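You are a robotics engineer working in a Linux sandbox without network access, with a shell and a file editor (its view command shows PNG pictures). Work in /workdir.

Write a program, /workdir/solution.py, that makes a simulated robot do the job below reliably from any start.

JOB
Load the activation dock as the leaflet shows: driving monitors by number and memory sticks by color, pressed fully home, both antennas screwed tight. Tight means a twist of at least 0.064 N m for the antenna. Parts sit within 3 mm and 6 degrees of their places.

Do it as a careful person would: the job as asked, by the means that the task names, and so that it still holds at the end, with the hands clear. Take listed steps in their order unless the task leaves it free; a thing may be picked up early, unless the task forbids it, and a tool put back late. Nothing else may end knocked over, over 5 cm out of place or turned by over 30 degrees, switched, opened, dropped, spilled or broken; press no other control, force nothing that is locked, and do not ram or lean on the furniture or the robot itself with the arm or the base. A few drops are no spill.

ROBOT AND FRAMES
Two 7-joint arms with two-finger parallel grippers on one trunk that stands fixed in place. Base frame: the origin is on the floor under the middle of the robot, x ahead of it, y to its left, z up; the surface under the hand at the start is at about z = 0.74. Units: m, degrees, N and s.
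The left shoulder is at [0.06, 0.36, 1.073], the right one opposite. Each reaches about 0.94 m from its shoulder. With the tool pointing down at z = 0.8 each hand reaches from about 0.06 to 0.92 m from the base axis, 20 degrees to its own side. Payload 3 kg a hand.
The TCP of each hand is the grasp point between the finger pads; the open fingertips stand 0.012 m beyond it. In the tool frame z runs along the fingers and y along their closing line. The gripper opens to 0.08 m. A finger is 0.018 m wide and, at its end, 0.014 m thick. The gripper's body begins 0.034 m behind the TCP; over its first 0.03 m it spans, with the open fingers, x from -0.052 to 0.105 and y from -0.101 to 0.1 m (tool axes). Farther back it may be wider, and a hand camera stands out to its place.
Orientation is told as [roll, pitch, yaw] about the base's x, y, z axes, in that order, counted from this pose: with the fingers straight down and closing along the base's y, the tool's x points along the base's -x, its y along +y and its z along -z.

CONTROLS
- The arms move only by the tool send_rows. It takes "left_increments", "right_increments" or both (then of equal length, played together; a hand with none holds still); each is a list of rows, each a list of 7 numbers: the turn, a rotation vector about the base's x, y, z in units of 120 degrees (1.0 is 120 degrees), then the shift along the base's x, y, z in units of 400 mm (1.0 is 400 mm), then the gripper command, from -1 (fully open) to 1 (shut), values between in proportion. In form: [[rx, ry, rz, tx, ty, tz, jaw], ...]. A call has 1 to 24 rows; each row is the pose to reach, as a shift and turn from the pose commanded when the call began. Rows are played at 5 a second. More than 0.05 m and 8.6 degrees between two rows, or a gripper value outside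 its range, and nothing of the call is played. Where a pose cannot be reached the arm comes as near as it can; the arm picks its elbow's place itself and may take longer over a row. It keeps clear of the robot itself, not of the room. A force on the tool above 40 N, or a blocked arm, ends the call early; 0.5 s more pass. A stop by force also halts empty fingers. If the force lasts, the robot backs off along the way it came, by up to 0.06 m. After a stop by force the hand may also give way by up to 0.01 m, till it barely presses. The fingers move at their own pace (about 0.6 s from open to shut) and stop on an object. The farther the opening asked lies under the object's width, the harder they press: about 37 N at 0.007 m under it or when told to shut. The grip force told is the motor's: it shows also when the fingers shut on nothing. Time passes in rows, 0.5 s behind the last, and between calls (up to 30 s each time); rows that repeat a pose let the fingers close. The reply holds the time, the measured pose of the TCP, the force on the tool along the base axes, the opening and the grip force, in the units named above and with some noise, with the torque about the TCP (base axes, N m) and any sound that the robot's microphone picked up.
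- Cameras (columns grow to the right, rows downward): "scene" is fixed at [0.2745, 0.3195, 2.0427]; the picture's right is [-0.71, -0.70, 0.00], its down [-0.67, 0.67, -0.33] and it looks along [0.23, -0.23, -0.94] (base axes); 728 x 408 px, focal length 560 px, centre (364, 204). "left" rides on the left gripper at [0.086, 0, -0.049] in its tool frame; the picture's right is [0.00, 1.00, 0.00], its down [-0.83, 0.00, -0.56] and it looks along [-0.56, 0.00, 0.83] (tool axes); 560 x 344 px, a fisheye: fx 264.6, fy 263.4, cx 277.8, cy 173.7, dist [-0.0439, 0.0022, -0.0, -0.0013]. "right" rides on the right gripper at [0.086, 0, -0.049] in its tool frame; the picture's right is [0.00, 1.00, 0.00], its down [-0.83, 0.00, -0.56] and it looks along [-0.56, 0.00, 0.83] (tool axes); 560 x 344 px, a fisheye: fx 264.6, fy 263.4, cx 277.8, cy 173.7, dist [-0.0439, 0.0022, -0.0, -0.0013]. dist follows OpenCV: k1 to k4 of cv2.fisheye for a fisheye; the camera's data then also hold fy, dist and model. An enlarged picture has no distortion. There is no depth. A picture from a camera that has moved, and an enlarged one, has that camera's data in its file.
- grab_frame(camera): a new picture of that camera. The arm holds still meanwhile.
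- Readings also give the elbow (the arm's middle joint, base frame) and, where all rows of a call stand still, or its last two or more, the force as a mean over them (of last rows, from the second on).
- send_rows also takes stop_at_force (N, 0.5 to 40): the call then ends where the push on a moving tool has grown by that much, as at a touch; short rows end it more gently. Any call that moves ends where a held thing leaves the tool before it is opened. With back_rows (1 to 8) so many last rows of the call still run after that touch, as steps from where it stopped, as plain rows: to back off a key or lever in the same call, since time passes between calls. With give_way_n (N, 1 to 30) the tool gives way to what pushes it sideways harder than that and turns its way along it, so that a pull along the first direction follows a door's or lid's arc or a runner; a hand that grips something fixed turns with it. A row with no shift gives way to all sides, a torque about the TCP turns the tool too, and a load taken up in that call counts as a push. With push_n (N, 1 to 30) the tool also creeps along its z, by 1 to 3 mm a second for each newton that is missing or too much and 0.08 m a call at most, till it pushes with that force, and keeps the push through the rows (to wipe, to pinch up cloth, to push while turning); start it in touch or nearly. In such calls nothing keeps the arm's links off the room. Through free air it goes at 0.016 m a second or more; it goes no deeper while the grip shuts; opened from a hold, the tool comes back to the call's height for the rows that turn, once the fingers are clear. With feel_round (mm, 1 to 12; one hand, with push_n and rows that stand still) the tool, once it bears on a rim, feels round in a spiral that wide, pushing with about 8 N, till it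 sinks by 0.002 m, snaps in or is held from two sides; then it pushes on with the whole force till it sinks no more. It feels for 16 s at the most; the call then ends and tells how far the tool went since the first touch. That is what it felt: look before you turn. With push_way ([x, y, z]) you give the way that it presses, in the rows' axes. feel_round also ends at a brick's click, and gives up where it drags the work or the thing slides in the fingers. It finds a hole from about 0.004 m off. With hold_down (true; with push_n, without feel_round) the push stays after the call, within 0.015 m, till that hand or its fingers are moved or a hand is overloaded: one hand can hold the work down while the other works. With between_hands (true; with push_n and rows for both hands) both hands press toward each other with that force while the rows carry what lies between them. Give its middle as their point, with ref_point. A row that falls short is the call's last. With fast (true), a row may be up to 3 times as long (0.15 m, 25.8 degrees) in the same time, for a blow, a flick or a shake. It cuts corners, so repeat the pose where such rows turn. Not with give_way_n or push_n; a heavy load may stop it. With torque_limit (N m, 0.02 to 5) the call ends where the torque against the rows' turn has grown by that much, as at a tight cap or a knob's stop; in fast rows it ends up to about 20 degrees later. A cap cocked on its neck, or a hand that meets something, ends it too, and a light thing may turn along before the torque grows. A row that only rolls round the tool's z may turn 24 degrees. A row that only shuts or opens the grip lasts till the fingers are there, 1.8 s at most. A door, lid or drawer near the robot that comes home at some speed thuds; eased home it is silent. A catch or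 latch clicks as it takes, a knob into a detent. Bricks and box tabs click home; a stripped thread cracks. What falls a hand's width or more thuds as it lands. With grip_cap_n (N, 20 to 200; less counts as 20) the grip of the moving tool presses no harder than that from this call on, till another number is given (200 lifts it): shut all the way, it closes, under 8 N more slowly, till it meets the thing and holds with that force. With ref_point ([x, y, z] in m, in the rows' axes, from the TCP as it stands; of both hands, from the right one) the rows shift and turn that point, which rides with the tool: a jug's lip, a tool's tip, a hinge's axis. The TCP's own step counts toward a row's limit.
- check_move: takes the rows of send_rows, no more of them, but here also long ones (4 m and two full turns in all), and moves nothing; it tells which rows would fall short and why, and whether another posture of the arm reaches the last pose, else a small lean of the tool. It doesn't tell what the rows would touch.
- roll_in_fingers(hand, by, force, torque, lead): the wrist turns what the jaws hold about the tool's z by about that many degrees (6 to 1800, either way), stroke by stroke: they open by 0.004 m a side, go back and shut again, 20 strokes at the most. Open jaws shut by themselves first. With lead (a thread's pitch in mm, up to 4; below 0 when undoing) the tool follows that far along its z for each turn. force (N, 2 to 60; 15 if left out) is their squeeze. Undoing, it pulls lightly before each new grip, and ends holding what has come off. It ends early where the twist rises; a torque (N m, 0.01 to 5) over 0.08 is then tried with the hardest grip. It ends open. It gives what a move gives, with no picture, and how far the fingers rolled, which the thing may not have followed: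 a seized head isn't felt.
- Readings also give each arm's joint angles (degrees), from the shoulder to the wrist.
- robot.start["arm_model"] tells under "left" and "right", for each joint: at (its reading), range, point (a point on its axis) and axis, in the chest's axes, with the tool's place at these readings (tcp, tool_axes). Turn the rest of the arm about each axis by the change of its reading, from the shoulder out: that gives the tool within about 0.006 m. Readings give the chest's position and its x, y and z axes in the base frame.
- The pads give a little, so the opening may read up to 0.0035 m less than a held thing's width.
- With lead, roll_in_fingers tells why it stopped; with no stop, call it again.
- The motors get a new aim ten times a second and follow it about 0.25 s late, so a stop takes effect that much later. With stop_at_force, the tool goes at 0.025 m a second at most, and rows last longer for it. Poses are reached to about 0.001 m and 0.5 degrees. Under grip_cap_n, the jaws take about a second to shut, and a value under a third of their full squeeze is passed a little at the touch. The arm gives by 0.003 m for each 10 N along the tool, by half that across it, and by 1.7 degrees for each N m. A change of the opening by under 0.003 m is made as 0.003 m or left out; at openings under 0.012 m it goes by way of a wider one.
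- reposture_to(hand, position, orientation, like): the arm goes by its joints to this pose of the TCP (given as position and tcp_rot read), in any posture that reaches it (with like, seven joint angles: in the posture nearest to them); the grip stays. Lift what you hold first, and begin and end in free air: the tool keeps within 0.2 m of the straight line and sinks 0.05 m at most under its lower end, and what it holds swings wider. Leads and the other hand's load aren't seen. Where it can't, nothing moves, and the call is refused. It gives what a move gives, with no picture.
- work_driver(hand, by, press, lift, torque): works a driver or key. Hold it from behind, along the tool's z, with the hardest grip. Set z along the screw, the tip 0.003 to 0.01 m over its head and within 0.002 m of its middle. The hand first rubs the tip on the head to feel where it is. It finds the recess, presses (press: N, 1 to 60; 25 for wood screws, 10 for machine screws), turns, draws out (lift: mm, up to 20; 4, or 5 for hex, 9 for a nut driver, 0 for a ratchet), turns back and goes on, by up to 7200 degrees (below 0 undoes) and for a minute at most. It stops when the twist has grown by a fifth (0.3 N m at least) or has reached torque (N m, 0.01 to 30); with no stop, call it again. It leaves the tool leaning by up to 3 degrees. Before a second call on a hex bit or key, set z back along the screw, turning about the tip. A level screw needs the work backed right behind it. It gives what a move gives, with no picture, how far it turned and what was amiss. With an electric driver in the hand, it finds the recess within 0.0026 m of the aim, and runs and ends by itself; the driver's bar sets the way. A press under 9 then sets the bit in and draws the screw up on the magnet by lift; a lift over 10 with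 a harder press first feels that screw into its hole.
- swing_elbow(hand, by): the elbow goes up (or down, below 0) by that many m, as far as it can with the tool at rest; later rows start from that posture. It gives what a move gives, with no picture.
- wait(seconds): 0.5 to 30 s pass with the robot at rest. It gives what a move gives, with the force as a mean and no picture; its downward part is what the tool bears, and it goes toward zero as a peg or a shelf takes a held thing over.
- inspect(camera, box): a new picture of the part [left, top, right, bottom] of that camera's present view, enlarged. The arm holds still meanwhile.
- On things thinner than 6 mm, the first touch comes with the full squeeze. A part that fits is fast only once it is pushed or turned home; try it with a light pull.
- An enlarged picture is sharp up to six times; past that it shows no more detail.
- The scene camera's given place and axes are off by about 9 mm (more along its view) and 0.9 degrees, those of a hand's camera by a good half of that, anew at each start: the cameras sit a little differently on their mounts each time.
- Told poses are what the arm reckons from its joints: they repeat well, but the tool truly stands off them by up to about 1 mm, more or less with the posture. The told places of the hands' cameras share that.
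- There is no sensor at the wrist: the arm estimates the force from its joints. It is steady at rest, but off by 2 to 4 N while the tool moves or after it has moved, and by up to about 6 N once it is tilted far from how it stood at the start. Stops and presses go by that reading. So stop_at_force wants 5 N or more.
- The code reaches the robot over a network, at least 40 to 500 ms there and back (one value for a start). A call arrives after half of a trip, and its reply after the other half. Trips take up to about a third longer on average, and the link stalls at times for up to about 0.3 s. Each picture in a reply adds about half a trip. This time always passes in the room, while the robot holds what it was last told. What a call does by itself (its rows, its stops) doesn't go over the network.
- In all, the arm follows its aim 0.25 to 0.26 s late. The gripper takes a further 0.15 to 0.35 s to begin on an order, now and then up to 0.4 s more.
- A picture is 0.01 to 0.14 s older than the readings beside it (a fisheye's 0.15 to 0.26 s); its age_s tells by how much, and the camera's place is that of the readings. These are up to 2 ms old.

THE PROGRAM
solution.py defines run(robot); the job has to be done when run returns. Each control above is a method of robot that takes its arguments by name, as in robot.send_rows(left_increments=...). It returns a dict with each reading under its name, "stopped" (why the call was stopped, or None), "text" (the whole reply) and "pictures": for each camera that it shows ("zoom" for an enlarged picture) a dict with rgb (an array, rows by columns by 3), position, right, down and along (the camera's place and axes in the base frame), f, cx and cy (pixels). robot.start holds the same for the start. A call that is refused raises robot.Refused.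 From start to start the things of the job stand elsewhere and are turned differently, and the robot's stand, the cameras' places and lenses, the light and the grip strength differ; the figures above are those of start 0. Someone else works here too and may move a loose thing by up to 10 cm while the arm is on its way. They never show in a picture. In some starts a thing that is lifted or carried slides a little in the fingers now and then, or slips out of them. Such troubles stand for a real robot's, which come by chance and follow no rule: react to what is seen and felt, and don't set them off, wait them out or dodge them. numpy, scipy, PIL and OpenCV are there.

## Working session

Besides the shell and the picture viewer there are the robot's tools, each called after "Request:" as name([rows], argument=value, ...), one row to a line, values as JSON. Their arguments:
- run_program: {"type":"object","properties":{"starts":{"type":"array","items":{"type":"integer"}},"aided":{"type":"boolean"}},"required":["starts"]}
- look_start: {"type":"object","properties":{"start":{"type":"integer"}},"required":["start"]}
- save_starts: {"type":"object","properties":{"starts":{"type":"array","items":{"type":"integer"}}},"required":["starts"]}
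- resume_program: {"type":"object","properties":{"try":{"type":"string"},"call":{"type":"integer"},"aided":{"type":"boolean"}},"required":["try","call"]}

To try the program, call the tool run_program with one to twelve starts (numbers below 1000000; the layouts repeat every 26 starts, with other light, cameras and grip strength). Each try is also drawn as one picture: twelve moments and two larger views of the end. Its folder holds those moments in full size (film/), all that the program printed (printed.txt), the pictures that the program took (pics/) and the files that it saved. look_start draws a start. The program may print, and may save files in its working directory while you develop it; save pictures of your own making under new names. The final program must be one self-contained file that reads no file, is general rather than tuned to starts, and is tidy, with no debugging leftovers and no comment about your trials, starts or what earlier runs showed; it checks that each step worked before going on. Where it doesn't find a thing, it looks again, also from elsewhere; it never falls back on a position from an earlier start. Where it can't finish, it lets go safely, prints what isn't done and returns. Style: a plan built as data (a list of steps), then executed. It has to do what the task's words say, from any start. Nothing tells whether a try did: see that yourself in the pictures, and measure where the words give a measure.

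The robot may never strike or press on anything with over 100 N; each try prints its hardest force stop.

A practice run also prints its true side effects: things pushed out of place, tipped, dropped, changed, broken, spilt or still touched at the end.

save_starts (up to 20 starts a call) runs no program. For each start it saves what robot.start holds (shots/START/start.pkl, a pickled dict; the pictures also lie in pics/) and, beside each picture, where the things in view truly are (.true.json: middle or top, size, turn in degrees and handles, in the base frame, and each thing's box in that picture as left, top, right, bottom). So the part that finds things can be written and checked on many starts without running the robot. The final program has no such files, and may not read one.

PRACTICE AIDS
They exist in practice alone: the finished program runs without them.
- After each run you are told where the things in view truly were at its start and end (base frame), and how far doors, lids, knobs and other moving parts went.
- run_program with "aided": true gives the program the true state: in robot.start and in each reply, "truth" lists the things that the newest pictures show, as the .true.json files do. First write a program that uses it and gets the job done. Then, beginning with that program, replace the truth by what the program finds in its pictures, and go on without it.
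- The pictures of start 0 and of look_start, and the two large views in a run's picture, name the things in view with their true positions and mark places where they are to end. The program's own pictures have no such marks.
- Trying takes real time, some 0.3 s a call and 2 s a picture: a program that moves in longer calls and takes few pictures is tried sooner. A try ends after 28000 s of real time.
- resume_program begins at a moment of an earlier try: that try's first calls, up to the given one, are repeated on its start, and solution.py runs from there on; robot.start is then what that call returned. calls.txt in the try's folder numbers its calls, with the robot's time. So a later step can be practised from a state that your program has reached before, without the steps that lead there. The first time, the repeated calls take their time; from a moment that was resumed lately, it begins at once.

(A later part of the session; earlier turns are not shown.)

```bash
cd /workdir && cat src/f_bench.py
```

```text
# ---------------------------------------------------------------- keeping track of the table

PARK = (0.42, 0.5, 1.02)

# The left hand's stations for a survey (the right's are mirrored): place from the dock, yaw, pitch.
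STATIONS = (((-0.12, 0.24, 0.20), 0, 15), ((-0.09, 0.11, 0.15), 0, 0), ((-0.05, 0.04, 0.20), -90, 5),
            ((-0.02, 0.02, 0.18), -180, 32), ((-0.06, 0.24, 0.20), -180, 30), ((-0.05, 0.27, 0.20), -90, 10))
# Each new survey looks from elsewhere: a shift and a turn of all stations.
DETOURS = (((0, 0, 0), 0), ((-0.04, 0.02, 0.01), 15), ((0.02, -0.02, 0.04), -15), ((-0.07, 0.05, 0.03), 30))


class Bench:
    """What is known of the table, and the moves and looks that keep it up to date."""

    def __init__(self, robot, parts):
        readings = dict(robot.start)
        self.arms = [Arm(robot, side, readings) for side in ("left", "right")]
        self.robot, self.parts, self.readings = robot, parts, readings
        self.dock, self.fixtures, self.active = None, {}, None
        self.done, self.surveys, self.reliefs = set(), 0, {}

    def bodies(self, without=None):
        return [*self.fixtures.values(), *((part.pose, part.shape) for part in self.parts
                                           if part is not without and part.pose is not None)]

    def relief(self, without=None):
        bodies = [(self.dock, NEIGHBOUR_SHAPE)] + self.bodies(without)
        key = np.array([frame for frame, _ in bodies]).tobytes()
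        if key not in self.reliefs:
            self.reliefs = {**dict(list(self.reliefs.items())[-2:]), key: Relief(bodies)}
        return self.reliefs[key]

    # -- getting about

    def park(self, arm):
        rest = tool_pose(np.array(PARK) * (1, arm.sign, 1))
        if self.fixtures:
            self.travel(arm, rest, least=0.93)
        else:
            arm.move(raised(arm.tool, 0.95), rest)
        self.active = None

    def use(self, arm):
        """Only one hand at a time is over the table."""
        if self.active not in (None, arm):
            self.park(self.active)
        self.active = arm

    def travel(self, arm, goal, load=None, least=0.0, slack=30):
        """Goes up, across and down to a pose. A load is (part, grip).

        Where straight rows would leave the arm over `slack` degrees from its elbow-up posture, it hops.
        """
        self.use(arm)
        relief = self.relief(load and load[0])
        points = np.vstack([HAND_POINTS, finger_points(max(arm.width, arm.opening))])
        if load:
            points = np.vstack([points, apply(load[1], surface_of(load[0].shape, 6 * MM))])

        def headroom(tools):
            return relief.headroom(carried(np.array(tools), points), 11) - (14 * MM if load else 0)

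        if not (self.glide(arm, goal, headroom, least, slack) or self.hop(arm, goal, headroom)
                or self.glide(arm, goal, headroom, least, 180)):
            raise OutOfReach(f"the {arm.side} arm finds no way there")

    @staticmethod
    def glide(arm, goal, headroom, least, slack):
        """Goes to the pose by straight rows, no higher than need be; returns whether it could."""
        line = arm.line(arm.tool, goal, pace=0.3)
        middle = line[len(line) // 2]
        bypass = arm.within_reach(tool_pose(middle[:3, 3], tool_angles(middle)[0]))
        for stops in ([arm.tool, goal], [arm.tool, bypass, goal]):
            path = np.array([stops[0], *arm.path(*stops, pace=0.25)])
            height = max(least, (path[:, 2, 3] - headroom(path)).max() + 14 * MM)
            stops = [raised(stop, height) for stop in stops]
            if not arm.stuck and arm.drift(arm.path(arm.tool, *stops, goal, pace=0.4)) < slack:
                try:
                    arm.move(stops[0], *stops, stops[-1], goal)
                    return True
                except OutOfReach:
                    break
        return False

    @staticmethod
    def hop(arm, goal, headroom):
        """Rises, goes by the joints into the elbow-up posture and comes down; returns whether it could."""
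        upright = tool_pose(goal[:3, 3], tool_angles(goal)[0])
        for height, aim in itertools.product((0.9, 0.95, 1.0, 1.06), (goal, upright)):
            if arm.tool[2, 3] < height - 0.01:
                arm.follow(arm.line(arm.tool, raised(arm.tool, height)))
            over = arm.within_reach(raised(aim, height))
            joints = arm.elbow_up(over)
            if joints is None:
                continue
            swing = [arm.chain.forward(between)[0] for between in np.linspace(arm.joints, joints, 30)]
            if headroom(swing).min() < 0.04:
                continue
            try:
                arm.reposture(over, joints)
            except Refusal:
                continue
            descent = headroom([over, *arm.line(over, goal, pace=0.25)])
            clear = descent.min() > min(14 * MM, descent[-1] - MM)
            arm.move(*([goal] if clear else [raised(goal, height), goal]))
            return True
        arm.stuck = False
        return False

    # -- surveying

    def tour(self, arm, calibrating=False):
        """Takes wide views from all stations; also close views of the dock and the pads."""
        self.use(arm)
        wide, close = [], []
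        aside, swing = DETOURS[self.surveys % len(DETOURS)]
        for index, (offset, yaw, pitch) in enumerate(STATIONS):
            place = self.dock[:3, 3] + np.add(offset, aside) * (1, arm.sign, 1)
            station = arm.within_reach(tool_pose(place, (yaw + swing) * arm.sign, pitch))
            if self.fixtures:
                self.travel(arm, station, least=0.92)
            else:
                arm.move(station)
            if index == 0:
                arm.set_opening(OPEN)
            wide.append(arm.snap())
            if calibrating and index == 1:
                close.append(arm.zoom(apply(arm.tool, cube(3 * MM * Z, (0.014, 0.052, 0.013)))))
            if calibrating and index in (1, 2, 3):
                close.append(arm.zoom(apply(self.dock, cube(0, (0.17, 0.08, 0)))))
        return wide, close

    def set_camera(self, arm):
        """Tours until the arm's camera is set; returns the wide views and the dock as it sees it."""
        for _ in DETOURS:
            wide, (pads, *close) = self.tour(arm, calibrating=True)
            try:
                dock, arm.mount, arm.white = calibrate(close, pads)
                return wide, dock
            except Trouble as trouble:
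                print(trouble)
                self.surveys += 1
        raise Trouble(f"the {arm.side} camera cannot be used")

    def calibrate(self):
        """Finds the dock and sets both hand cameras by it; returns the wide views taken."""
        for arm in self.arms:
            self.park(arm)
        scene = View(self.robot.grab_frame(camera="scene")["pictures"]["scene"])
        try:
            self.dock = spot_dock([scene])[0]
        except Trouble:
            self.arms[0].move(tool_pose((0.55, 0.15, 1.05)))
            self.active = self.arms[0]
            self.dock = spot_dock([self.arms[0].snap()])[0]
        views = []
        for arm in self.arms:
            wide, dock = self.set_camera(arm)
            if not views:
                self.dock = flat_pose(*dock[:2, 3], TABLE + DOCK_HEIGHT, heading(dock[:3, 0]))
            arm.shift = self.dock[:3, 3] - dock[:3, 3]
            for view in wide:
                view.adjust(arm.white, arm.mount, arm.shift)
            views += wide
        return views

    def locate(self, views, part):
        """The pose of a part anywhere on the table; None if it is not to be seen."""
        bodies, found, best = self.bodies(), None, 0.3
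        relief = Relief(bodies)
        for place in likely_places(views, self.dock, part.shape[0].colour, bodies, 6):
            frame, agreement = search([view for view in views if view.shows(place)], place, part, bodies)
            afloat = relief.headroom(apply(frame, surface_of(part.shape, 5 * MM)), 5) > 9 * MM
            if agreement > best and not afloat and not is_buried(frame, part, bodies):
                found, best = frame, agreement + 0.15
            if best > 0.6:
                break
        return found

    def survey(self, views=None):
        """Finds the holders, and all parts that are not where they were last seen."""
        if views is None:
            arms = sorted(self.arms, key=lambda arm: arm is not self.active)
            views = [view for arm in arms for view in self.tour(arm)[0]]
        self.surveys += 1
        seen = {"dock": (self.dock, DOCK_SHAPE + DOCK_PRINT),
                "leaflet": (spot_leaflet(views, self.dock), LEAFLET_SHAPE),
                "left holder": (spot_holder(views, self.dock, 1), HOLDER_SHAPE),
                "right holder": (spot_holder(views, self.dock, -1), HOLDER_SHAPE)}
        self.fixtures.update((name, body) for name, body in seen.items() if body[0] is not None)
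        missing = {part: part.pose for part in self.parts
                   if part not in self.done and not is_still_there(views, part, self.bodies(part))}
        for part in missing:
            part.pose = None
        for part in missing:
            part.pose = self.locate(views, part)
        for part, last_seen in missing.items():
            part.pose = last_seen if part.pose is None else part.pose
        twins = [part for part in missing if part.round and part.pose is not None]
        for part, frame in zip(twins, sorted((twin.pose for twin in twins), key=lambda f: -f[1, 3])):
            part.pose = frame

    # -- looking closely

    def vantage(self, arm, part):
        """A pose for a close look at a part, from another side than earlier looks; and its cost."""
        tools, costs = [], []
        for yaw, pitch, distance in itertools.product(range(-180, 180, 20), (-12, 0, 15, 28),
                                                      (0.135, 0.165, 0.2, 0.25)):
            tool = tool_pose((0, 0, 0), yaw, pitch)
            camera = tool @ CAMERA
            tools.append(shifted(tool, part.centre - camera[:3, 3] - distance * camera[:3, 2]))
            costs.append(8 * distance)
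        tools = np.array(tools)
        eyes = (tools @ CAMERA)[:, :3, 3]
        costs += 3 * arm.strain(tools) + np.where(arm.strain(tools) < 0.7, 0, np.inf)
        costs += np.abs(arm.posture(tools)[3] - arm.posture(arm.tool)[3]) / 400
        hand = np.vstack([HAND_POINTS, finger_points(OPEN)])
        costs[self.relief().headroom(carried(tools, hand), 11) < 25 * MM] = np.inf
        for index, eye in enumerate(part.eyes):
            partner = index == len(part.eyes) - 1 and len(part.eyes) % 2
            apart = angle_between(eyes - part.centre, eye - part.centre)
            costs += np.maximum(0, 50 - apart) / 8 if partner else np.maximum(0, 25 - apart) / 50
        bodies, outline = self.bodies(part), apply(part.pose, surface_of(part.shape[:1], 10 * MM))
        order = np.argsort(costs)[:30]
        costs = costs[order] + [4 * hidden(eyes[i], outline, bodies).mean() for i in order]
        return tools[order[costs.argmin()]], costs.min()

    def examine(self, part):
        """Measures a part's pose from two close views, and reads an upright monitor's number."""
        if part.pose is None:
            raise Lost(f"the {part.name} was not found")
        part.eyes = part.eyes[:len(part.eyes) // 2 * 2]
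        arm = min(self.arms, key=lambda arm: self.vantage(arm, part)[1] + 0.7 * (arm is not self.active))
        views = []
        for _ in range(2):
            tool, cost = self.vantage(arm, part)
            if not np.isfinite(cost):
                raise Lost(f"the {part.name} is out of reach")
            self.travel(arm, tool)
            if arm.opening < OPEN:
                arm.set_opening(OPEN)
            views.append(arm.zoom(cube(part.centre, 0.038)))
            part.eyes += (views[-1].eye,)
        bodies = self.bodies(part)
        frame, agreement = refine(views, part.pose, part, bodies)
        if agreement < 0.65:
            other = refine(views, search(views, part.centre, part, bodies)[0], part, bodies)
            frame, agreement = max((frame, agreement), other, key=lambda found: found[1])
        if agreement < 0.42 or is_buried(frame, part, bodies):
            raise Lost(f"the {part.name} is not where it was")
        part.pose = frame
        if part.number and frame[2, 2] > 0.9:
            number, part.pose = read_number(views, frame)
            if number != part.number:
                raise Trouble(f"the number on {part.name} could not be read")
        elif not part.number and not part.round:
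            part.pose = plug_end(views, frame, part, bodies)
        return agreement
```

```bash
cd /workdir && cat src/e_plan.py
```

```text
# ---------------------------------------------------------------- clearance

def surface_of(pieces, spacing):
    return np.vstack([points for piece in pieces for points in (piece.extremes, piece.surface(spacing))])


HAND_POINTS = np.vstack([surface_of(HAND[:-1], 9 * MM), surface_of(HAND[-1:], 25 * MM)])
FINGER_POINTS = surface_of(FINGER, 5.5 * MM)


def finger_points(opening):
    """Points on both fingers, for one opening or for an array of them."""
    one = FINGER_POINTS + np.multiply.outer(opening, Y / 2)[..., None, :]
    return np.concatenate([one, one * (1, -1, 1)], axis=-2)


def carried(frames, points):
    """The points, given in each of the frames, in the base frame."""
    frames = np.float32(frames)
    return np.float32(points) @ frames[:, :3, :3].transpose(0, 2, 1) + frames[:, None, :3, 3]


class Relief:
    """The heights of all known things over the table, a millimetre a cell."""

    CORNER, CELLS = (0.2, -0.8), (1100, 1500)

    def __init__(self, bodies):
        heights = np.full(self.CELLS, TABLE, np.float32)
        for frame, pieces in bodies:
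            for piece in pieces:
                (x0, x1), (y0, y1) = ((cells.min(), cells.max() + 1)
                                      for cells in self.cells(apply(frame, piece.extremes)))
                spots = np.mgrid[x0:x1, y0:y1].reshape(2, -1).T * MM + self.CORNER
                sky = np.r_[spots.mean(axis=0), 100.0]
                at = piece.crossing(apply(inverse(frame), sky),
                                    apply(inverse(frame), np.c_[spots, np.full(len(spots), TABLE)]))
                top = (sky[2] + at * (TABLE - sky[2])).reshape(x1 - x0, y1 - y0)
                heights[x0:x1, y0:y1] = np.maximum(heights[x0:x1, y0:y1], top)
        self.maps = {0: heights}

    def cells(self, points):
        return tuple(np.int32(np.clip((points[..., axis] - corner) / MM + 0.5, 0, cells - 1))
                     for axis, (corner, cells) in enumerate(zip(self.CORNER, self.CELLS)))

    def under(self, points, margin):
        """The greatest height within a margin (mm) of each point."""
        if margin not in self.maps:
            disc = cv2.getStructuringElement(cv2.MORPH_ELLIPSE, (2 * abs(margin) + 1,) * 2)
            self.maps[margin] = (cv2.dilate if margin > 0 else cv2.erode)(self.maps[0], disc)
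        return self.maps[margin][self.cells(points)]

    def headroom(self, points, margin):
        """How far each set of points could sink before it meets something."""
        return (points[..., 2] - self.under(points, margin)).min(axis=-1)

    def crowding(self, tools, widths):
        """A cost for how tight it is for a hand at each pose, and how far it may open there."""
        costs, openings = np.full(len(tools), np.inf), widths.copy()
        todo = np.arange(len(tools))
        for play, margin, cost in ((7, 5, 0.0), (5, 3, 0.3), (3, 2, 1.0), (2, 1, 2.0), (2, -2, 6.0)):
            openings[todo] = widths[todo] + 2 * play * MM
            free = self.headroom(carried(tools[todo], finger_points(openings[todo])), margin) > 1.8 * MM
            costs[todo[free]], todo = cost, todo[~free]
        todo = np.flatnonzero(np.isfinite(costs))
        for margin, cost in ((11, 0.5), (6, 1.0), (3, np.inf)):
            todo = todo[self.headroom(carried(tools[todo], HAND_POINTS), margin) < margin * MM]
            costs[todo] += cost
        return costs, openings


# ---------------------------------------------------------------- choosing grasps

PAD = np.array([(x, 0, z) for x in np.linspace(-8, 8, 7) for z in np.linspace(-6, 11, 7)]) * MM
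MOST_TILT = 66


@dataclass
class Transfer:
    """One way to take a part and set it down."""

    cost: float
    arm: Arm
    pick: np.ndarray     # the tool's pose where it takes the part
    grip: np.ndarray     # the part's pose in the tool
    goal: np.ndarray     # the part's pose where it is set down
    width: float
    opening: float

    @property
    def place(self):
        return self.goal @ inverse(self.grip)


def spun(frame, step):
    return [frame @ pose(rotation=turn(Z, angle)) for angle in range(0, 360, step)]


def grasps(part, frame):
    """All ways to take a part with level jaws: tool poses, grips, widths, spans and drawbacks."""
    frames, upright = [frame], frame[2, 2] > 0.95
    if part.round:
        frame = frame @ pose(rotation=turn(Z, heading(frame[2, :2])))
        frames = spun(frame, 20)[:9] if abs(frame[2, 2]) > 0.95 else [frame]
    low, high = np.array(part.core) * MM
    floor = max(TABLE, apply(frame, part.corners)[:, 2].min() - 0.5 * MM) + 1.9 * MM
    found = []
    for frame, (axis, width, drawback) in itertools.product(frames, part.grips):
        closing = frame[:3, :3] @ axis
        level = unit(closing * (1, 1, 0))
        slant = angle_between(closing, level)
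        if slant > 36:
            continue
        settled = turned(frame, np.cross(closing, level), slant)
        span = max(width, 2 * np.abs((apply(frame, part.corners) - frame[:3, 3]) @ level).max())
        across = np.eye(3)[axis == 0]
        middle = across.T @ across @ (low + high) / 2
        spots = middle + np.array(list(itertools.product(range(-15, 16, 3), repeat=2))) @ across * MM
        for half_turn, pitch in itertools.product((-90, 90), range(-64, 65, 8 if upright else 4)):
            tools = np.tile(tool_pose((0, 0, 0), heading(level) + half_turn, pitch), (len(spots), 1, 1))
            tools[:, :3, 3] = apply(settled, spots)
            sunk = np.maximum(0, floor - carried(tools, FINGER[0].extremes)[..., 2].min(axis=1))
            tools[:, 2, 3] += sunk
            grips = np.linalg.inv(tools) @ settled
            pads = carried(inverse(settled) @ tools, PAD)
            touch = (((pads >= low) & (pads <= high)) | (axis != 0)).all(axis=-1)
            hold = touch.mean(axis=1) / min(1, np.abs(across @ (high - low)).min() / 0.018)
            contact = (pads * touch[..., None]).sum(axis=1) / np.maximum(touch.sum(axis=1), 1)[:, None]
            flaws = (drawback + slant / 15 + 2 * np.maximum(0, 1 - hold)
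                     + np.linalg.norm((contact - middle) * (1, 1, 0.4) * (axis == 0), axis=1) / 0.012)
            sound = (hold > 0.2) & (sunk < 3 * MM) & (carried(grips, part.corners)[..., 2].min(axis=1) > -0.030)
            found += [(tools[i], grips[i], width, span, flaws[i]) for i in np.flatnonzero(sound)]
    return [np.array(column) for column in zip(*found)]


def effort(arm, tools):
    """A cost for leaning and straining; endless where the arm cannot go."""
    strain, lean = arm.strain(tools), tilt(tools)
    return np.where((strain < 0.9) & (lean <= MOST_TILT), 2.5 * strain + lean / 50, np.inf)


def transfers(part, frame, goals, arms, relief):
    """The best ways to bring a part from a pose to one of the (pose, cost) goals, best first."""
    options = grasps(part, frame)
    if not options or not goals:
        return []
    picks, grips, widths, spans, flaws = options
    targets, holds = np.array([goal for goal, _ in goals]), np.linalg.inv(grips)
    pairs = [np.empty((0, 4))]
    for number, arm in enumerate(arms):
        start = flaws + effort(arm, picks)
        for index, (goal, cost) in enumerate(goals):
            ups = goal[2, :3] @ holds[:, :3, :3]
            able = np.flatnonzero(np.isfinite(start) & (np.abs(ups[:, 1]) < 0.1) & (ups[:, 2] < -0.4))
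            costs = cost + start[able] + effort(arm, goal @ holds[able])
            pairs.append(np.c_[costs, np.tile((number, index), (len(able), 1)), able][np.isfinite(costs)])
    costs, (arm_of, goal_of, grasp_of) = np.vstack(pairs)[:, 0], np.vstack(pairs)[:, 1:].astype(int).T
    room, openings = np.full(len(picks), np.inf), spans.copy()
    used = np.unique(grasp_of)
    room[used], openings[used] = relief.crowding(picks[used], spans[used])
    costs += room[grasp_of]
    order = np.argsort(costs)[:min(np.isfinite(costs).sum(), 8000)]
    best = {}
    for batch in np.split(order, range(200, len(order), 200)):
        if not len(batch) or costs[batch[0]] > min([t.cost for t in best.values()], default=np.inf) + 0.4:
            break
        places = targets[goal_of[batch]] @ holds[grasp_of[batch]]
        costs[batch] += relief.crowding(places, widths[grasp_of[batch]])[0]
        for pair in batch[np.argsort(costs[batch])]:
            arm, goal, i = arms[arm_of[pair]], targets[goal_of[pair]], grasp_of[pair]
            kind = (arm.side, goal_of[pair], widths[i], round(heading(picks[i, :3, 1]) / 60))
            better = costs[pair] < (best[kind].cost if kind in best else np.inf)
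            if better and arm.reaches(picks[i], goal @ holds[i]):
                best[kind] = Transfer(costs[pair], arm, picks[i], grips[i], goal, widths[i], openings[i])
    for transfer in best.values():
        twists = transfer.arm.posture(np.array([transfer.pick, transfer.place]))[3]
        transfer.cost += np.ptp(twists) / 500
    return sorted(best.values(), key=lambda transfer: transfer.cost)


def free_spots(dock, relief, near, count):
    """Places on the table with room all round, as (point, cost), the roomiest and nearest first."""
    spots = plane_grid(dock @ pose((0, -0.03, -DOCK_HEIGHT)), 0.26, 0.16, 0.02).reshape(-1, 3)
    costs = np.linalg.norm(spots - near, axis=1) * 3 + np.maximum(0, spots[:, 0] - 0.68) * 8
    for margin, cost in ((38, np.inf), (52, 1.0), (70, 0.5), (95, 0.3)):
        ring = np.array([turn(Z, angle) @ X * (margin - 11) * MM for angle in range(0, 360, 12)] + [0 * X])
        costs[(relief.under(spots[:, None] + ring, 11) > TABLE + MM).any(axis=1)] += cost
    chosen = []
    while len(chosen) < count and np.isfinite(costs.min()):
        best = costs.argmin()
        chosen.append((spots[best] * (1, 1, 0) + TABLE * Z, costs[best]))
        costs[np.linalg.norm(spots - spots[best], axis=1) < 0.05] = np.inf
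    return chosen


def resting(part, spots, attitude):
    """Goals that have the part rest in an attitude at the spots, turned every way."""
    height = -(part.corners @ attitude.T)[:, 2].min()
    return [(pose(spot + height * Z, turn(Z, yaw) @ attitude), cost)
            for spot, cost in spots for yaw in range(0, 360, 30)]


def onward(part, frame, home, arms, relief, spots):
    """Transfers to the part's place; for a monitor that is not upright, to stand it on the table."""
    if part.number and frame[2, 2] < 0.9:
        return transfers(part, frame, resting(part, spots, np.eye(3)), arms, relief)
    homes = [home] if part.number else spun(home, 20 if part.round else 180)
    return transfers(part, frame, [(goal, 0) for goal in homes], arms, relief)


def detours(part, frame, home, arms, relief, spots):
    """Transfers that only move the part to where it can be taken better."""
    goals = [goal for attitude in part.rests for goal in resting(part, spots, attitude)]
    found = []
    while len(found) < 8 and (batch := transfers(part, frame, goals, arms, relief)[:8]):
        for goal in np.unique([transfer.goal for transfer in batch], axis=0):
            goals = [other for other in goals if not np.array_equal(other[0], goal)]
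            for following in onward(part, goal, home, arms, relief, spots)[:1]:
                found += [replace(transfer, cost=transfer.cost + following.cost)
                          for transfer in batch if np.array_equal(transfer.goal, goal)]
    return found


def routes(part, home, arms, relief, dock):
    """The transfers worth trying next for a part, best first."""
    spots = free_spots(dock, relief, (part.centre + home[:3, 3]) / 2, 3)
    found = onward(part, part.pose, home, arms, relief, spots)
    if not found or found[0].cost > 9:
        found += detours(part, part.pose, home, arms, relief, spots)
    return sorted(found, key=lambda transfer: transfer.cost)


def put_aside(part, transfer, relief, dock, choice):
    """The transfer changed to end on a free piece of the table: a monitor upright, others laid over."""
    arm, grip = transfer.arm, transfer.grip
    spots = free_spots(dock, relief, arm.tool[:3, 3], 3 + choice)[choice:]
    options = list(itertools.product(spots, range(-180, 180, 20), range(-40, 65, 4)))
    if not options:
        raise Trouble(f"there is no room to set the {part.name} down")
    tools = np.array([tool_pose(spot, yaw, pitch) for (spot, _), yaw, pitch in options])
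    lowest = np.vstack([apply(grip, part.corners), FINGER[0].extremes + 3 * MM * Z])
    tools[:, 2, 3] += TABLE - carried(tools, lowest)[..., 2].min(axis=1)
    lean = np.degrees(np.arccos(np.clip((tools @ grip)[:, 2, 2], -1, 1)))
    tip = np.minimum(lean, np.abs(90 - lean) + 15) / 6 if part.number else np.abs(90 - lean) / 25
    costs = (np.array([cost for (_, cost), _, _ in options]) + tip + effort(arm, tools)
             + np.abs(arm.posture(tools)[3] - arm.posture(arm.tool)[3]) / 200
             + relief.crowding(tools, np.full(len(tools), transfer.width))[0])
    if not np.isfinite(costs.min()):
        raise Trouble(f"there is no room to set the {part.name} down")
    return replace(transfer, goal=tools[costs.argmin()] @ grip)
```

```bash
cd /workdir && cat src/d_arm.py
```

```text
# ---------------------------------------------------------------- the arms

DOWN = np.diag([-1.0, 1.0, -1.0])
OPEN = 0.080
TOUCH = 7.0
GIVE = np.array([0.2, 0.2, 0.38]) * MM      # how far the arm gives for each newton
PUSHES = (15, 22, 30, 30, 36, 37)            # N, one after the other until a plug snaps home
ROW_SHIFT, ROW_TURN, MOST_ROWS = 0.046, 8.2, 24
UPPER_ARM, FOREARM, WRIST_OFFSET, HAND_LENGTH = 0.327, 0.393, 0.088, 0.207
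UPPER_ARM_KINK, FOREARM_KINK = 14.6, 12.1
STRAIGHT = UPPER_ARM_KINK + FOREARM_KINK     # the elbow's reading when the arm is stretched


def tool_pose(position, yaw=0.0, pitch=0.0, roll=0.0):
    """A tool pose; a pitch above 0 raises the camera's side."""
    rotation = Rotation.from_euler("xyz", (roll, pitch, yaw), degrees=True).as_matrix()
    return pose(position, rotation @ DOWN)


def tool_angles(tool):
    """Yaw, pitch and roll."""
    return Rotation.from_matrix(tool[:3, :3] @ DOWN).as_euler("xyz", degrees=True)[::-1]


def tilt(tools):
    """How far the fingers point from straight down."""
    return np.degrees(np.arccos(np.clip(-tools[..., 2, 2], -1, 1)))


class Chain:
    """An arm's seven joints (radians), for foreseeing where a move takes them."""

    def __init__(self, model, chest):
        self.zero, self.ranges = np.radians(model["at"]), np.radians(model["range"])
        self.points, self.axes = chest + np.array(model["point"]), unit(np.array(model["axis"]))
        self.tool = pose(chest + np.array(model["tcp"]),
                         Rotation.from_matrix(np.transpose(model["tool_axes"])).as_matrix())

    def forward(self, joints):
        """The tool's pose, and how it moves with each joint."""
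        frame, points, axes = np.eye(4), [], []
        rotations = Rotation.from_rotvec(self.axes * (joints - self.zero)[:, None]).as_matrix()
        for point, axis, rotation in zip(self.points, self.axes, rotations):
            points.append(apply(frame, point))
            axes.append(frame[:3, :3] @ axis)
            frame = frame @ pose(point - rotation @ point, rotation)
        tool = frame @ self.tool
        return tool, np.c_[np.cross(axes, tool[:3, 3] - points), axes].T

    def step(self, joints, target, free=np.ones(7)):
        """The least turn of the free joints towards a pose."""
        tool, jacobian = self.forward(joints)
        jacobian = jacobian * free
        step = jacobian.T @ np.linalg.solve(jacobian @ jacobian.T + 1e-4 * np.eye(6),
                                            difference(target, tool))
        return step * min(1, 0.5 / (np.abs(step).max() + 1e-9))

    def room(self, joints):
        """Degrees to the nearest joint limit, or to a stretched elbow."""
        return np.degrees(min(*(joints - self.ranges[:, 0]), *(self.ranges[:, 1] - joints),
                              joints[3] - np.radians(STRAIGHT + 8)))


class Arm:
    """One arm with its gripper and camera."""

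    def __init__(self, robot, side, readings):
        self.robot, self.side, self.readings = robot, side, readings
        self.sign = 1 if side == "left" else -1
        self.chain = Chain(robot.start["arm_model"][side], robot.start["chest position"])
        self.shoulder = self.chain.points[0]
        self.lens = robot.start["pictures"][side]
        self.white, self.mount, self.shift = 180.0, np.eye(4), np.zeros(3)
        self.opening, self.stuck, self.snapped = OPEN, False, False
        self.offsets = [View(self.lens).tool[:3, 3] - self.reading("position")]

    def call(self, control, **arguments):
        try:
            reply = getattr(self.robot, control)(**arguments)
        except self.robot.Refused as refusal:
            raise Refusal(f"{control} was refused: {refusal}") from refusal
        self.readings.update(reply)
        return reply

    def reading(self, name):
        return np.array(self.readings[f"{self.side}_{name}"], float)

    @property
    def offset(self):
        """What to add to a told position so that it agrees with the camera's."""
        return np.mean(self.offsets[-12:], axis=0) + self.shift

    @property
    def tool(self):
        return tool_pose(self.reading("position") + self.offset, *self.reading("tcp_rot")[::-1])

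    @property
    def joints(self):
        return np.radians(self.reading("joint angles"))

    @property
    def width(self):
        return float(self.reading("width"))

    @property
    def force(self):
        return self.reading("ft_force")

    @property
    def holding(self):
        return self.reading("grasp_force") > 8 and self.width > 4 * MM

    # -- reach

    def posture(self, tools):
        """For poses reached with the elbow up: the wrist's place and its three joint angles.

        The last angle is counted from the middle of its range.
        """
        way = tools[..., :3, 2]
        flange = tools[..., :3, 3] - HAND_LENGTH * way - self.shoulder
        offset = unit(flange * (1, 1, 0))
        for _ in range(4):
            span = flange - WRIST_OFFSET * offset
            length = np.linalg.norm(span, axis=-1, keepdims=True)
            lean = np.arccos(np.clip((length ** 2 + FOREARM ** 2 - UPPER_ARM ** 2)
                                     / (2 * length * FOREARM), -1, 1)) + np.radians(FOREARM_KINK)
            hinge = unit(np.cross(Z, span))
            forearm = np.cos(lean) * unit(span) + np.sin(lean) * np.cross(hinge, unit(span))
            wrist_hinge = unit(np.cross(forearm, way))
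            branch = np.where(dot(wrist_hinge, hinge) < -0.7, -1, 1)
            wrist_hinge = wrist_hinge * branch
            offset = np.cross(way, wrist_hinge)
        roll = np.arctan2(dot(np.cross(hinge, wrist_hinge), forearm), dot(wrist_hinge, hinge))
        bend = np.arccos(np.clip(dot(forearm, way), -1, 1)) * branch
        twist = np.arctan2(dot(-offset, tools[..., :3, 1]), dot(-offset, tools[..., :3, 0]))
        roll, bend, twist = np.degrees([roll, bend, twist])[..., 0]
        return span, roll, bend, wrapped(twist + 45 * self.sign)

    def strain(self, tools):
        """0 for a comfortable pose, 1 and more for one that is out of reach."""
        span, roll, bend, twist = self.posture(tools)
        stretch = np.linalg.norm(span, axis=-1)
        strains = [(stretch - 0.66) / 0.052, (0.30 - stretch) / 0.05, (np.abs(roll) - 100) / 50,
                   (25 - bend) / 40, (np.abs(twist) - 125) / 30]
        return np.maximum(0, np.max(strains, axis=0))

    def within_reach(self, tool):
        """The pose, drawn towards the shoulder as far as need be."""
        inward = unit((self.shoulder - tool[:3, 3]) * (1, 1, 0))
        while np.linalg.norm(self.posture(tool)[0]) > 0.69:
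            tool = shifted(tool, 0.01 * inward)
        return tool

    def elbow_up(self, tool):
        """The joints that reach a pose with the elbow straight up; None if there are none."""
        span, roll, bend, twist = self.posture(tool)
        stretch = np.linalg.norm(span)
        lean, fold = np.degrees(np.arccos(np.clip(
            [(UPPER_ARM ** 2 + stretch ** 2 - FOREARM ** 2) / (2 * UPPER_ARM * stretch),
             (stretch ** 2 - UPPER_ARM ** 2 - FOREARM ** 2) / (2 * UPPER_ARM * FOREARM)], -1, 1)))
        joints = np.radians([-self.sign * heading(span), angle_between(span, Z) - lean - UPPER_ARM_KINK, 0,
                             fold + STRAIGHT, -self.sign * roll, bend, self.sign * twist - 45])
        for _ in range(5):
            joints = joints + self.chain.step(joints, tool, free=np.arange(7) != 2)
        reached = gap(self.chain.forward(joints)[0], tool)[0] < 3 * MM
        return joints if reached and self.chain.room(joints) > 0 else None

    def reaches(self, *tools):
        """Whether the arm can stand at each of the poses and a little above it."""
        return all(self.strain(tool) == 0 or self.elbow_up(shifted(tool, lift * Z)) is not None
                   for tool in tools for lift in (0, 0.04))

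    def drift(self, waypoints):
        """How far (degrees) rows would leave the arm from its elbow-up posture; inf if it sticks."""
        joints = self.joints
        for waypoint in waypoints:
            step = self.chain.step(joints, waypoint)
            joints = joints + step
            if self.chain.room(joints) < 4 or np.abs(step).max() > 0.3:
                return np.inf
        wanted = self.elbow_up(waypoints[-1])
        return np.inf if wanted is None else np.degrees(np.abs(joints - wanted).max())

    # -- moving

    def follow(self, waypoints, **options):
        """Plays waypoints; returns why the robot stopped early, if it did."""
        jaw = float(np.clip(1 - 2 * self.opening / OPEN, -1, 1))
        for first in range(0, len(waypoints), MOST_ROWS):
            origin = waypoints[first - 1] if first else self.tool
            steps = (difference(point, origin) for point in waypoints[first:first + MOST_ROWS])
            rows = [[*map(float, np.degrees(step[3:]) / 120), *map(float, step[:3] / 0.4), jaw]
                    for step in steps]
            reply = self.call("send_rows", **{f"{self.side}_increments": rows}, **options)
            self.stuck |= "out of reach" in reply["text"]
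            self.snapped |= "snap" in reply["text"]
            if "left the tool" in (reply["stopped"] or ""):
                raise Lost(f"a part slipped out of the {self.side} hand")
            if reply["stopped"]:
                return reply["stopped"]
        return None

    def reposture(self, tool, joints):
        """Goes to a pose by the joints."""
        reply = self.call("reposture_to", hand=self.side, position=(tool[:3, 3] - self.offset).tolist(),
                          orientation=tool_angles(tool)[::-1].tolist(), like=np.degrees(joints).tolist())
        self.stuck = False
        if reply["stopped"]:
            raise Lost(f"the {self.side} arm stopped ({reply['stopped']})")

    def line(self, start, end, pace=1.0):
        """Waypoints along a straight line; the hand turns the way round that its wrist allows."""
        first, last = tool_angles(start), tool_angles(end)
        swing = self.posture(end)[3] - self.posture(start)[3]
        last[0] = first[0] + swing + wrapped(last[0] - first[0] - swing)
        shift = end[:3, 3] - start[:3, 3]
        count = int(np.ceil(max(np.linalg.norm(shift) / (ROW_SHIFT * pace),
                                np.linalg.norm(last - first) / ROW_TURN, 1e-6)))
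        return [tool_pose(start[:3, 3] + share * shift, *(first + share * (last - first)))
                for share in np.arange(1, count + 1) / count]

    def path(self, *stops, pace=1.0):
        return [point for leg in zip(stops, stops[1:]) for point in self.line(*leg, pace)]

    def move(self, *stops, pace=1.0):
        """Goes through the poses in straight lines and comes to rest."""
        stopped = self.follow(self.path(self.tool, *stops, pace=pace) + [stops[-1]] * 2)
        if not stopped and 3 * MM < gap(self.tool, stops[-1])[0] < 20 * MM:
            stopped = self.follow(self.line(self.tool, stops[-1], pace) + [stops[-1]] * 2)
        if stopped:
            raise Lost(f"the {self.side} arm stopped ({stopped})")
        distance, angle = gap(self.tool, stops[-1])
        if distance > 8 * MM or angle > 3:
            self.stuck = True
            raise OutOfReach(f"the {self.side} arm fell short by {distance / MM:.0f} mm "
                             f"and {angle:.0f} degrees")

    def settle(self, target):
        """Takes out what is left of the way to a pose."""
        for _ in range(3):
            distance, angle = gap(self.tool, target)
            if distance < 0.4 * MM and angle < 0.4:
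                return
            self.follow(self.line(self.tool, target))

    def lower(self, target):
        """Goes down to a pose unless it touches something first; returns the height that is left."""
        stopped = self.follow(self.line(self.tool, target, 0.5), stop_at_force=TOUCH)
        if stopped and "force" not in stopped:
            raise Trouble(f"the {self.side} arm stopped ({stopped})")
        return self.tool[2, 3] - target[2, 3]

    def press(self, force, rest, **options):
        """Pushes straight down, giving way to any side load."""
        load = self.force - rest
        aside = np.clip(load * (1, 1, 0), -10, 10) * GIVE * (load[2] > TOUCH)
        if force <= 30:
            self.follow([shifted(self.tool, aside)] * 10, push_n=force, push_way=[0, 0, -1], **options)
        else:
            self.follow([shifted(self.tool, aside - min(force - self.force[2], 9) * GIVE * Z)] * 5)

    def push_home(self, rest):
        """Pushes harder and harder until the plug is heard to snap home."""
        for force in PUSHES:
            if not self.snapped:
                self.press(force, rest)

    def ease(self, rest):
        """Backs off until the force on the tool is about that of rest."""
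        for _ in range(4):
            if np.abs(self.force - rest).max() < 4:
                return
            self.follow([shifted(self.tool, (self.force - rest) * GIVE)])

    def set_opening(self, opening, **options):
        self.opening = opening
        self.follow([self.tool], **options)

    # -- looking

    def snap(self):
        """The camera's whole view."""
        return self.view_of(self.call("grab_frame", camera=self.side)["pictures"][self.side])

    def zoom(self, points):
        """An enlarged view that takes in the points."""
        camera = self.tool @ CAMERA @ self.mount
        pixels = project(self.lens, apply(inverse(camera), points))
        size = np.array(self.lens["rgb"].shape[1::-1])
        half = np.maximum(np.ptp(pixels, axis=0) / 2, 40)
        middle = np.clip((pixels.min(axis=0) + pixels.max(axis=0)) / 2, 40, size - 40)
        box = np.r_[np.maximum(middle - half, 0), np.minimum(middle + half, size)]
        reply = self.call("inspect", camera=self.side, box=[int(round(edge)) for edge in box])
        return self.view_of(reply["pictures"]["zoom"])

    def view_of(self, picture):
        view = View(picture, self.width)
        self.offsets.append(view.tool[:3, 3] - self.reading("position"))
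        view.adjust(self.white, self.mount, self.shift)
        return view
```

```bash
cd /workdir && cat src/b_model.py trace.py body.py resume.py mk.sh sh.sh
```

```text
# ---------------------------------------------------------------- the things

TABLE = 0.74
DOCK_HEIGHT = 0.034
HOLDER_HEIGHT = 0.020
PLUG_DEPTH = 0.012

# Hue, its tolerance (degrees) and the least saturation, after balancing on the dock's white.
COLOURS = {"red": (0, 11, 0.42), "orange": (22, 11, 0.60), "yellow": (47, 11, 0.42),
           "green": (126, 28, 0.22), "blue": (220, 16, 0.28), "purple": (280, 32, 0.19),
           "pink": (336, 17, 0.34), "wood": (30, 11, 0.29), "gold": (43, 11, 0.50)}


ON_A_FACE, ON_AN_EDGE = (turn(X, 90), turn(X, -90)), (turn(Y, -90), turn(Y, 90))


def obd_plug():
    corners = [(side * (half - inset), y - np.sign(y) * inset, z) for side in (-1, 1)
               for half, y in ((19, -8), (15, 8)) for z, inset in ((-8, 0), (-18.7, 0), (-20, 0.9))]
    return Piece(corners, 0, "black")


@dataclass(eq=False)
class Part:
    """A thing to be fitted. Its z points up when it is home; its plug or nut is at the bottom."""

    name: str
    shape: list
    core: tuple          # opposite corners (mm) of the region that the pads should press on
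    grips: tuple         # (closing axis, width, drawback)
    rests: tuple         # the attitudes in which it may be laid on the table
    seat: float          # height of its origin over the dock when it is home
    number: int = None
    round: bool = False
    pose: np.ndarray = None
    home: np.ndarray = None
    tight: bool = False
    eyes: tuple = ()     # where it has been looked at from since it was last taken

    @property
    def corners(self):
        return np.vstack([piece.extremes for piece in self.shape])

    @property
    def centre(self):
        return self.pose[:3, 3]


def monitor(number, colour):
    """x runs along its length, y towards the narrow side of the plug and the top of its number."""
    shape = [block((-23, 23), (-12, 12), (-2, 20), 3, colour),
             block((-23, 23), (-12, 12), (-8, -2), 0.7, "black"), obd_plug()]
    return Part(f"monitor {number}", shape, ((-20, -9, -6), (20, 9, 17)),
                ((Y, 0.024, 0), (X, 0.046, 0.3), (Z, 0.040, 0.6)),
                (np.eye(3), *ON_A_FACE, *ON_AN_EDGE), 0.008, number)


def stick(colour):
    shape = [block((-9.5, 9.5), (-4.5, 4.5), (-13, 25), 2, colour),
             block((-6, 6), (-2.25, 2.25), (-25, -13))]
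    return Part(f"{colour} stick", shape, ((-8, -4, -11), (8, 4, 23)),
                ((Y, 0.009, 0), (X, 0.019, 0.2), (Z, 0.050, 0.6)), ON_A_FACE + ON_AN_EDGE, 0.013)


def antenna(name):
    shape = [lathe([(-21, 6.4), (9, 6.5), (29.6, 4.7), (31, 3.4)], "black"),
             lathe([(-31, 6.1), (-21, 6.1)], "gold")]
    return Part(name, shape, ((-3, -3, -16), (3, 3, 14)), ((Y, 0.013, 0), (Z, 0.062, 1.0)),
                ON_AN_EDGE[:1], 0.033, round=True)


HOLDER_SHAPE = [block((-53, 53), (-90, 90), (-10, 10), 0, "wood")]

# The dock's origin is on its top face, amid the sockets; x runs right and y back.
SOCKETS = {1: (-70, 33), 2: (0, 33), 3: (70, 33), 4: (-70, -33), 5: (0, -33), 6: (70, -33)}
PORTS = {"purple": (-128, -33), "pink": (128, -33)}
STUDS = {"left": (-128, 43), "right": (128, 43)}
DOCK_SHAPE = [block((-150, 150), (-72, 68), (-34, 0))]
DOCK_SHAPE += [block((x - 12, x + 12), ys, (-34, -30), 0, "black")
               for x in (-112, 112) for ys in ((-96, -72), (68, 92))]
DOCK_SHAPE += [block((x - 5, x + 5), (y - 5, y + 5), (0, 12)) for x, y in STUDS.values()]


def rectangle(x, y, half_x, half_y):
    return [(x - half_x, y - half_y), (x + half_x, y - half_y),
            (x + half_x, y + half_y), (x - half_x, y + half_y)]


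def dock_marks():
    """The dock's printed frames and its openings: (corners anticlockwise in mm, colour)."""
    marks = []
    for x, y in SOCKETS.values():
        marks.append((rectangle(x, y, 26.1, 15.1), "white"))
        marks.append(([(x - 20.2, y - 9), (x + 20.2, y - 9), (x + 15.7, y + 9), (x - 15.7, y + 9)],
                      "black"))
    for colour, (x, y) in PORTS.items():
        marks.append((rectangle(x, y, 13, 9), colour))
    return marks


DOCK_MARKS = dock_marks()
DOCK_PRINT = [Piece([(x, y, z) for x, y in corners for z in (-1, 0)], 0, colour)
              for corners, colour in DOCK_MARKS]

# The leaflet's origin is the middle of its foot; it leans back along y.
LEAFLET_SHAPE = [Piece([(x, y, z) for x in (-210, 210) for y, z in ((0, 0), (193, 265), (193, 0))],
                       0, "white")]

# Another job's things stand to the right of the work area; the hands stay above them.
NEIGHBOUR_SHAPE = [block((385, 800), (-260, 300), (-34, 30))]

# The gripper in the tool frame. A finger's y counts outwards from its pad.
FINGER = [block((-10.3, 10.3), (0, 14.5), (-3, 12.4)),
          Piece([(x, y, z) for x in (-11, 11)
                 for y, z in ((0, -3), (14.5, -3), (26.5, -25), (26.5, -34), (0, -34))])]
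PALM = [Piece([(x, y, z) for y in (-101, 101) for half, z in ((21, -34), (31, -60), (31, -100))
               for x in (-half, half)]),
        block((-53, -20), (-20, 20), (-84, -44))]
HAND = PALM + [Piece([(x, y, z) for y in (-28, 28)
                      for x, z in ((20, -60), (78, -43), (99, -49), (112, -69), (100, -105), (20, -105))]),
               lathe([(-270, 62), (-130, 58), (-100, 46)], sides=8)]


import time, re, pickle, traceback, builtins
np.set_printoptions(suppress=True, linewidth=200, precision=1)
LOGF = open("trace.txt", "w"); STATE = {}
def log(*a):
    r = STATE.get("rd", {})
    builtins.print(f"[{r.get('time_s',0):.0f} c{STATE.get('n',0)}]", *a, file=LOGF, flush=True)
def print(*a):
    log("PRINT", *a); builtins.print(*a)
def true_of(rd, frame, part):
    name = "driving monitor" if part.number else "antenna" if part.round else "memory stick"
    T = [t for t in rd.get("truth") or [] if t["name"] == name]
    if not T: return ""
    t = min(T, key=lambda t: np.linalg.norm(frame[:3, 3] - t["centre"]))
    return f"err={(frame[:3,3]-t['centre'])/MM} tilt={angle_between(frame[:3,2],Z):.1f}/{t['tilt']}"
def brief(a):
    return f"p={a.tool[:3,3]*1000} ang={tool_angles(a.tool)} F={a.reading('ft_force')} Mz={a.reading('moment')[2]:.3f} w={a.width*1000:.1f}"
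_call = Arm.call
def call(self, control, **k):
    STATE["rd"] = self.readings; STATE["n"] = STATE.get("n", 0) + 1
    try: r = _call(self, control, **k)
    except Refusal as e: log("      REFUSED", str(e)[:200]); raise
    opts = {a: b for a, b in k.items() if "increments" not in a and a != "push_way"}
    if control == "send_rows" and (opts or r["stopped"] or "heard" in r["text"] or abs(self.force[2]) > 12):
        log("     ", self.side[0], opts, brief(self), (r["stopped"] or "")[:70], re.findall(r"heard[^\n]*", r["text"]) or "")
    if control == "inspect": STATE["lens"] = r["pictures"]["zoom"]
    if control == "roll_in_fingers": log("      roll", k["by"], r.get("fingers rolled"), r.get("strokes"), r["stopped"], re.findall(r"heard[^\n]*", r["text"]) or "", brief(self))
    if control == "reposture_to": log("      hop", self.side[0], r["stopped"] or "", brief(self), "dq", (self.reading("joint angles") - k["like"]).round())
    if "out of reach" in r["text"]: log("      SHORT", self.side[0], brief(self), self.reading("joint angles"))
    return r
Arm.call = call
def wrap(cls, name, after):
    f = getattr(cls, name)
    def g(self, *a, **k):
        t0 = time.process_time(); r = f(self, *a, **k); log(name, after(self, r, *a, **k), "cpu%.0f" % (time.process_time() - t0)); return r
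    setattr(cls, name, g)
def dump(b):
    pickle.dump(dict(dock=b.dock, fixtures={k: f for k, (f, s) in b.fixtures.items()}, surveys=b.surveys, tight=[p.tight for p in b.parts], poses=[p.pose for p in b.parts], done=[p in b.done for p in b.parts], active=b.active and b.active.side,
        arms=[dict(white=a.white, mount=a.mount, shift=a.shift, offsets=a.offsets[-12:], opening=a.opening, lens=a.lens) for a in b.arms]), open(f"state_{STATE['n']}.pkl", "wb"))
wrap(Bench, "calibrate", lambda b, r: f"{b.dock[:3,3]*1000} {heading(b.dock[:3,0]):.1f} shift {b.arms[1].shift*1000}")
wrap(Bench, "survey", lambda b, r, *a: f"fix{len(b.fixtures)} " + " ".join(f"{p.name[-9:]}:" + ("None" if p.pose is None else f"{(p.centre*1000).round().astype(int).tolist()}l{angle_between(p.pose[:3,2],Z):.0f}") for p in b.parts if p not in b.done))
wrap(Bench, "examine", lambda b, r, p: f"{p.name} {b.active.side[0]} a={r:.2f} {p.centre*1000} {true_of(b.active.readings,p.pose,p)} misfit={np.array(misfit(p))*(1000,1000,1)}" + (dump(b) or ""))
wrap(Fitter, "choose", lambda f, t, p: f"{t.arm.side[0]} c={t.cost:.1f} w={t.width*1000:.0f}/{t.opening*1000:.0f} pick={tool_angles(t.pick)[:2]} place={tool_angles(t.place)[:2]} goal={t.goal[:3,3]*1000} at={inverse(t.grip)[:3,3]*1000}")
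_lg = Fitter.look_at_grip
def lg(self, p, t):
    g0 = t.grip; r = _lg(self, p, t); d = difference(t.grip, g0)
    pickle.dump(dict(lens=STATE["lens"], name=p.name, number=p.number, grip=g0, truth=t.arm.readings.get("truth"), width=t.arm.width, white=t.arm.white, mount=t.arm.mount, shift=t.arm.shift), open(f"grip_{STATE['n']}.pkl", "wb"))
    log(f"  grip a=1 d={d[:3]*1000} {np.degrees(d[3:])} w={t.arm.width*1000:.1f}", true_of(t.arm.readings, t.arm.tool @ t.grip, p), "nominal", true_of(t.arm.readings, t.arm.tool @ g0, p)); return r
Fitter.look_at_grip = lg
wrap(Fitter, "look_at_dock", lambda f, r, a, p: f"{(apply(r@inverse(f.bench.dock),p.home[:3,3])-p.home[:3,3])*1000}")
wrap(Arm, "ease", lambda a, r, rest: f"rest={rest} " + brief(a))
wrap(Fitter, "stroke_poses", lambda f, r, p: f"{r[0].side} {len(r[1])} {tool_angles(r[1][0])}")
_run = run
def run(robot):
    try: _run(robot)
    except Exception: log(traceback.format_exc()); raise
    log("END")
SQUEEZE = 9 * MM
_plan = make_plan
_install = Fitter.install
def inst(self, part):
    if part.number in (1, 2) and part not in self.bench.done and self.bench.readings["time_s"] < 330: _install(self, part)
Fitter.install = inst

def restore(robot, run, n):
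    """A bench as dumped at call n (+1) of a run."""
    st = pickle.load(open(f"/workdir/runs/{run}/state_{n}.pkl", "rb"))
    start = pickle.load(open("/workdir/shots/0/start.pkl", "rb"))
    if "lens" in st["arms"][0]: start = {**start, "pictures": {s: a.pop("lens") for s, a in zip(("left", "right"), st["arms"])}}
    class Fake: pass
    fake = Fake(); fake.start = start
    plan = make_plan(); b = Bench(fake, [p for p, _ in plan]); b.robot = robot
    for a, d in zip(b.arms, st["arms"]): a.robot = robot; a.__dict__.update(d)
    b.dock = st["dock"]; b.active = {a.side: a for a in b.arms}.get(st["active"])
    fx = st["fixtures"]
    if not isinstance(fx, dict): fx = dict(zip(("dock", "leaflet", "left holder", "right holder"), [f for f, _ in fx]))
    b.fixtures = {k: (f, DOCK_SHAPE + DOCK_PRINT if k == "dock" else LEAFLET_SHAPE if k == "leaflet" else HOLDER_SHAPE) for k, f in fx.items()}
    b.surveys = st.get("surveys", 1)
    for p, t in zip(b.parts, st.get("tight", [])): p.tight = t
    for (p, (x, y)), f, d in zip(plan, st["poses"], st["done"]):
        p.pose = f; p.home = b.dock @ pose((x * MM, y * MM, p.seat))
        if d: b.done.add(p)
    STATE["n"] = n + 1
    b.arms[0].call("wait", seconds=0.5)
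    return b, Fitter(b)
#!/bin/bash
# mk.sh [extra files] : library + experiments
cat src/*.py $@ > solution.py
python -m py_compile solution.py && python -m pyflakes solution.py 2>/dev/null | head
#!/bin/bash
# sh.sh run [from to] : short trace
sed -e "s/'push_n'/push/; s/{'stop_at_force': 7.0}/low/; s/ Mz=[-0-9.]*//; s/cpu[0-9]*//; s/stopped in row \([0-9]*\) ([a-z]* hand): the force on the tool changed.*/touch/; s/  */ /g" runs/$1/trace.txt | awk -F'[c\\]]' -v a=${2:-0} -v b=${3:-99999} '{n=$2+0} n>=a && n<=b' | cut -c1-${W:-200}
```

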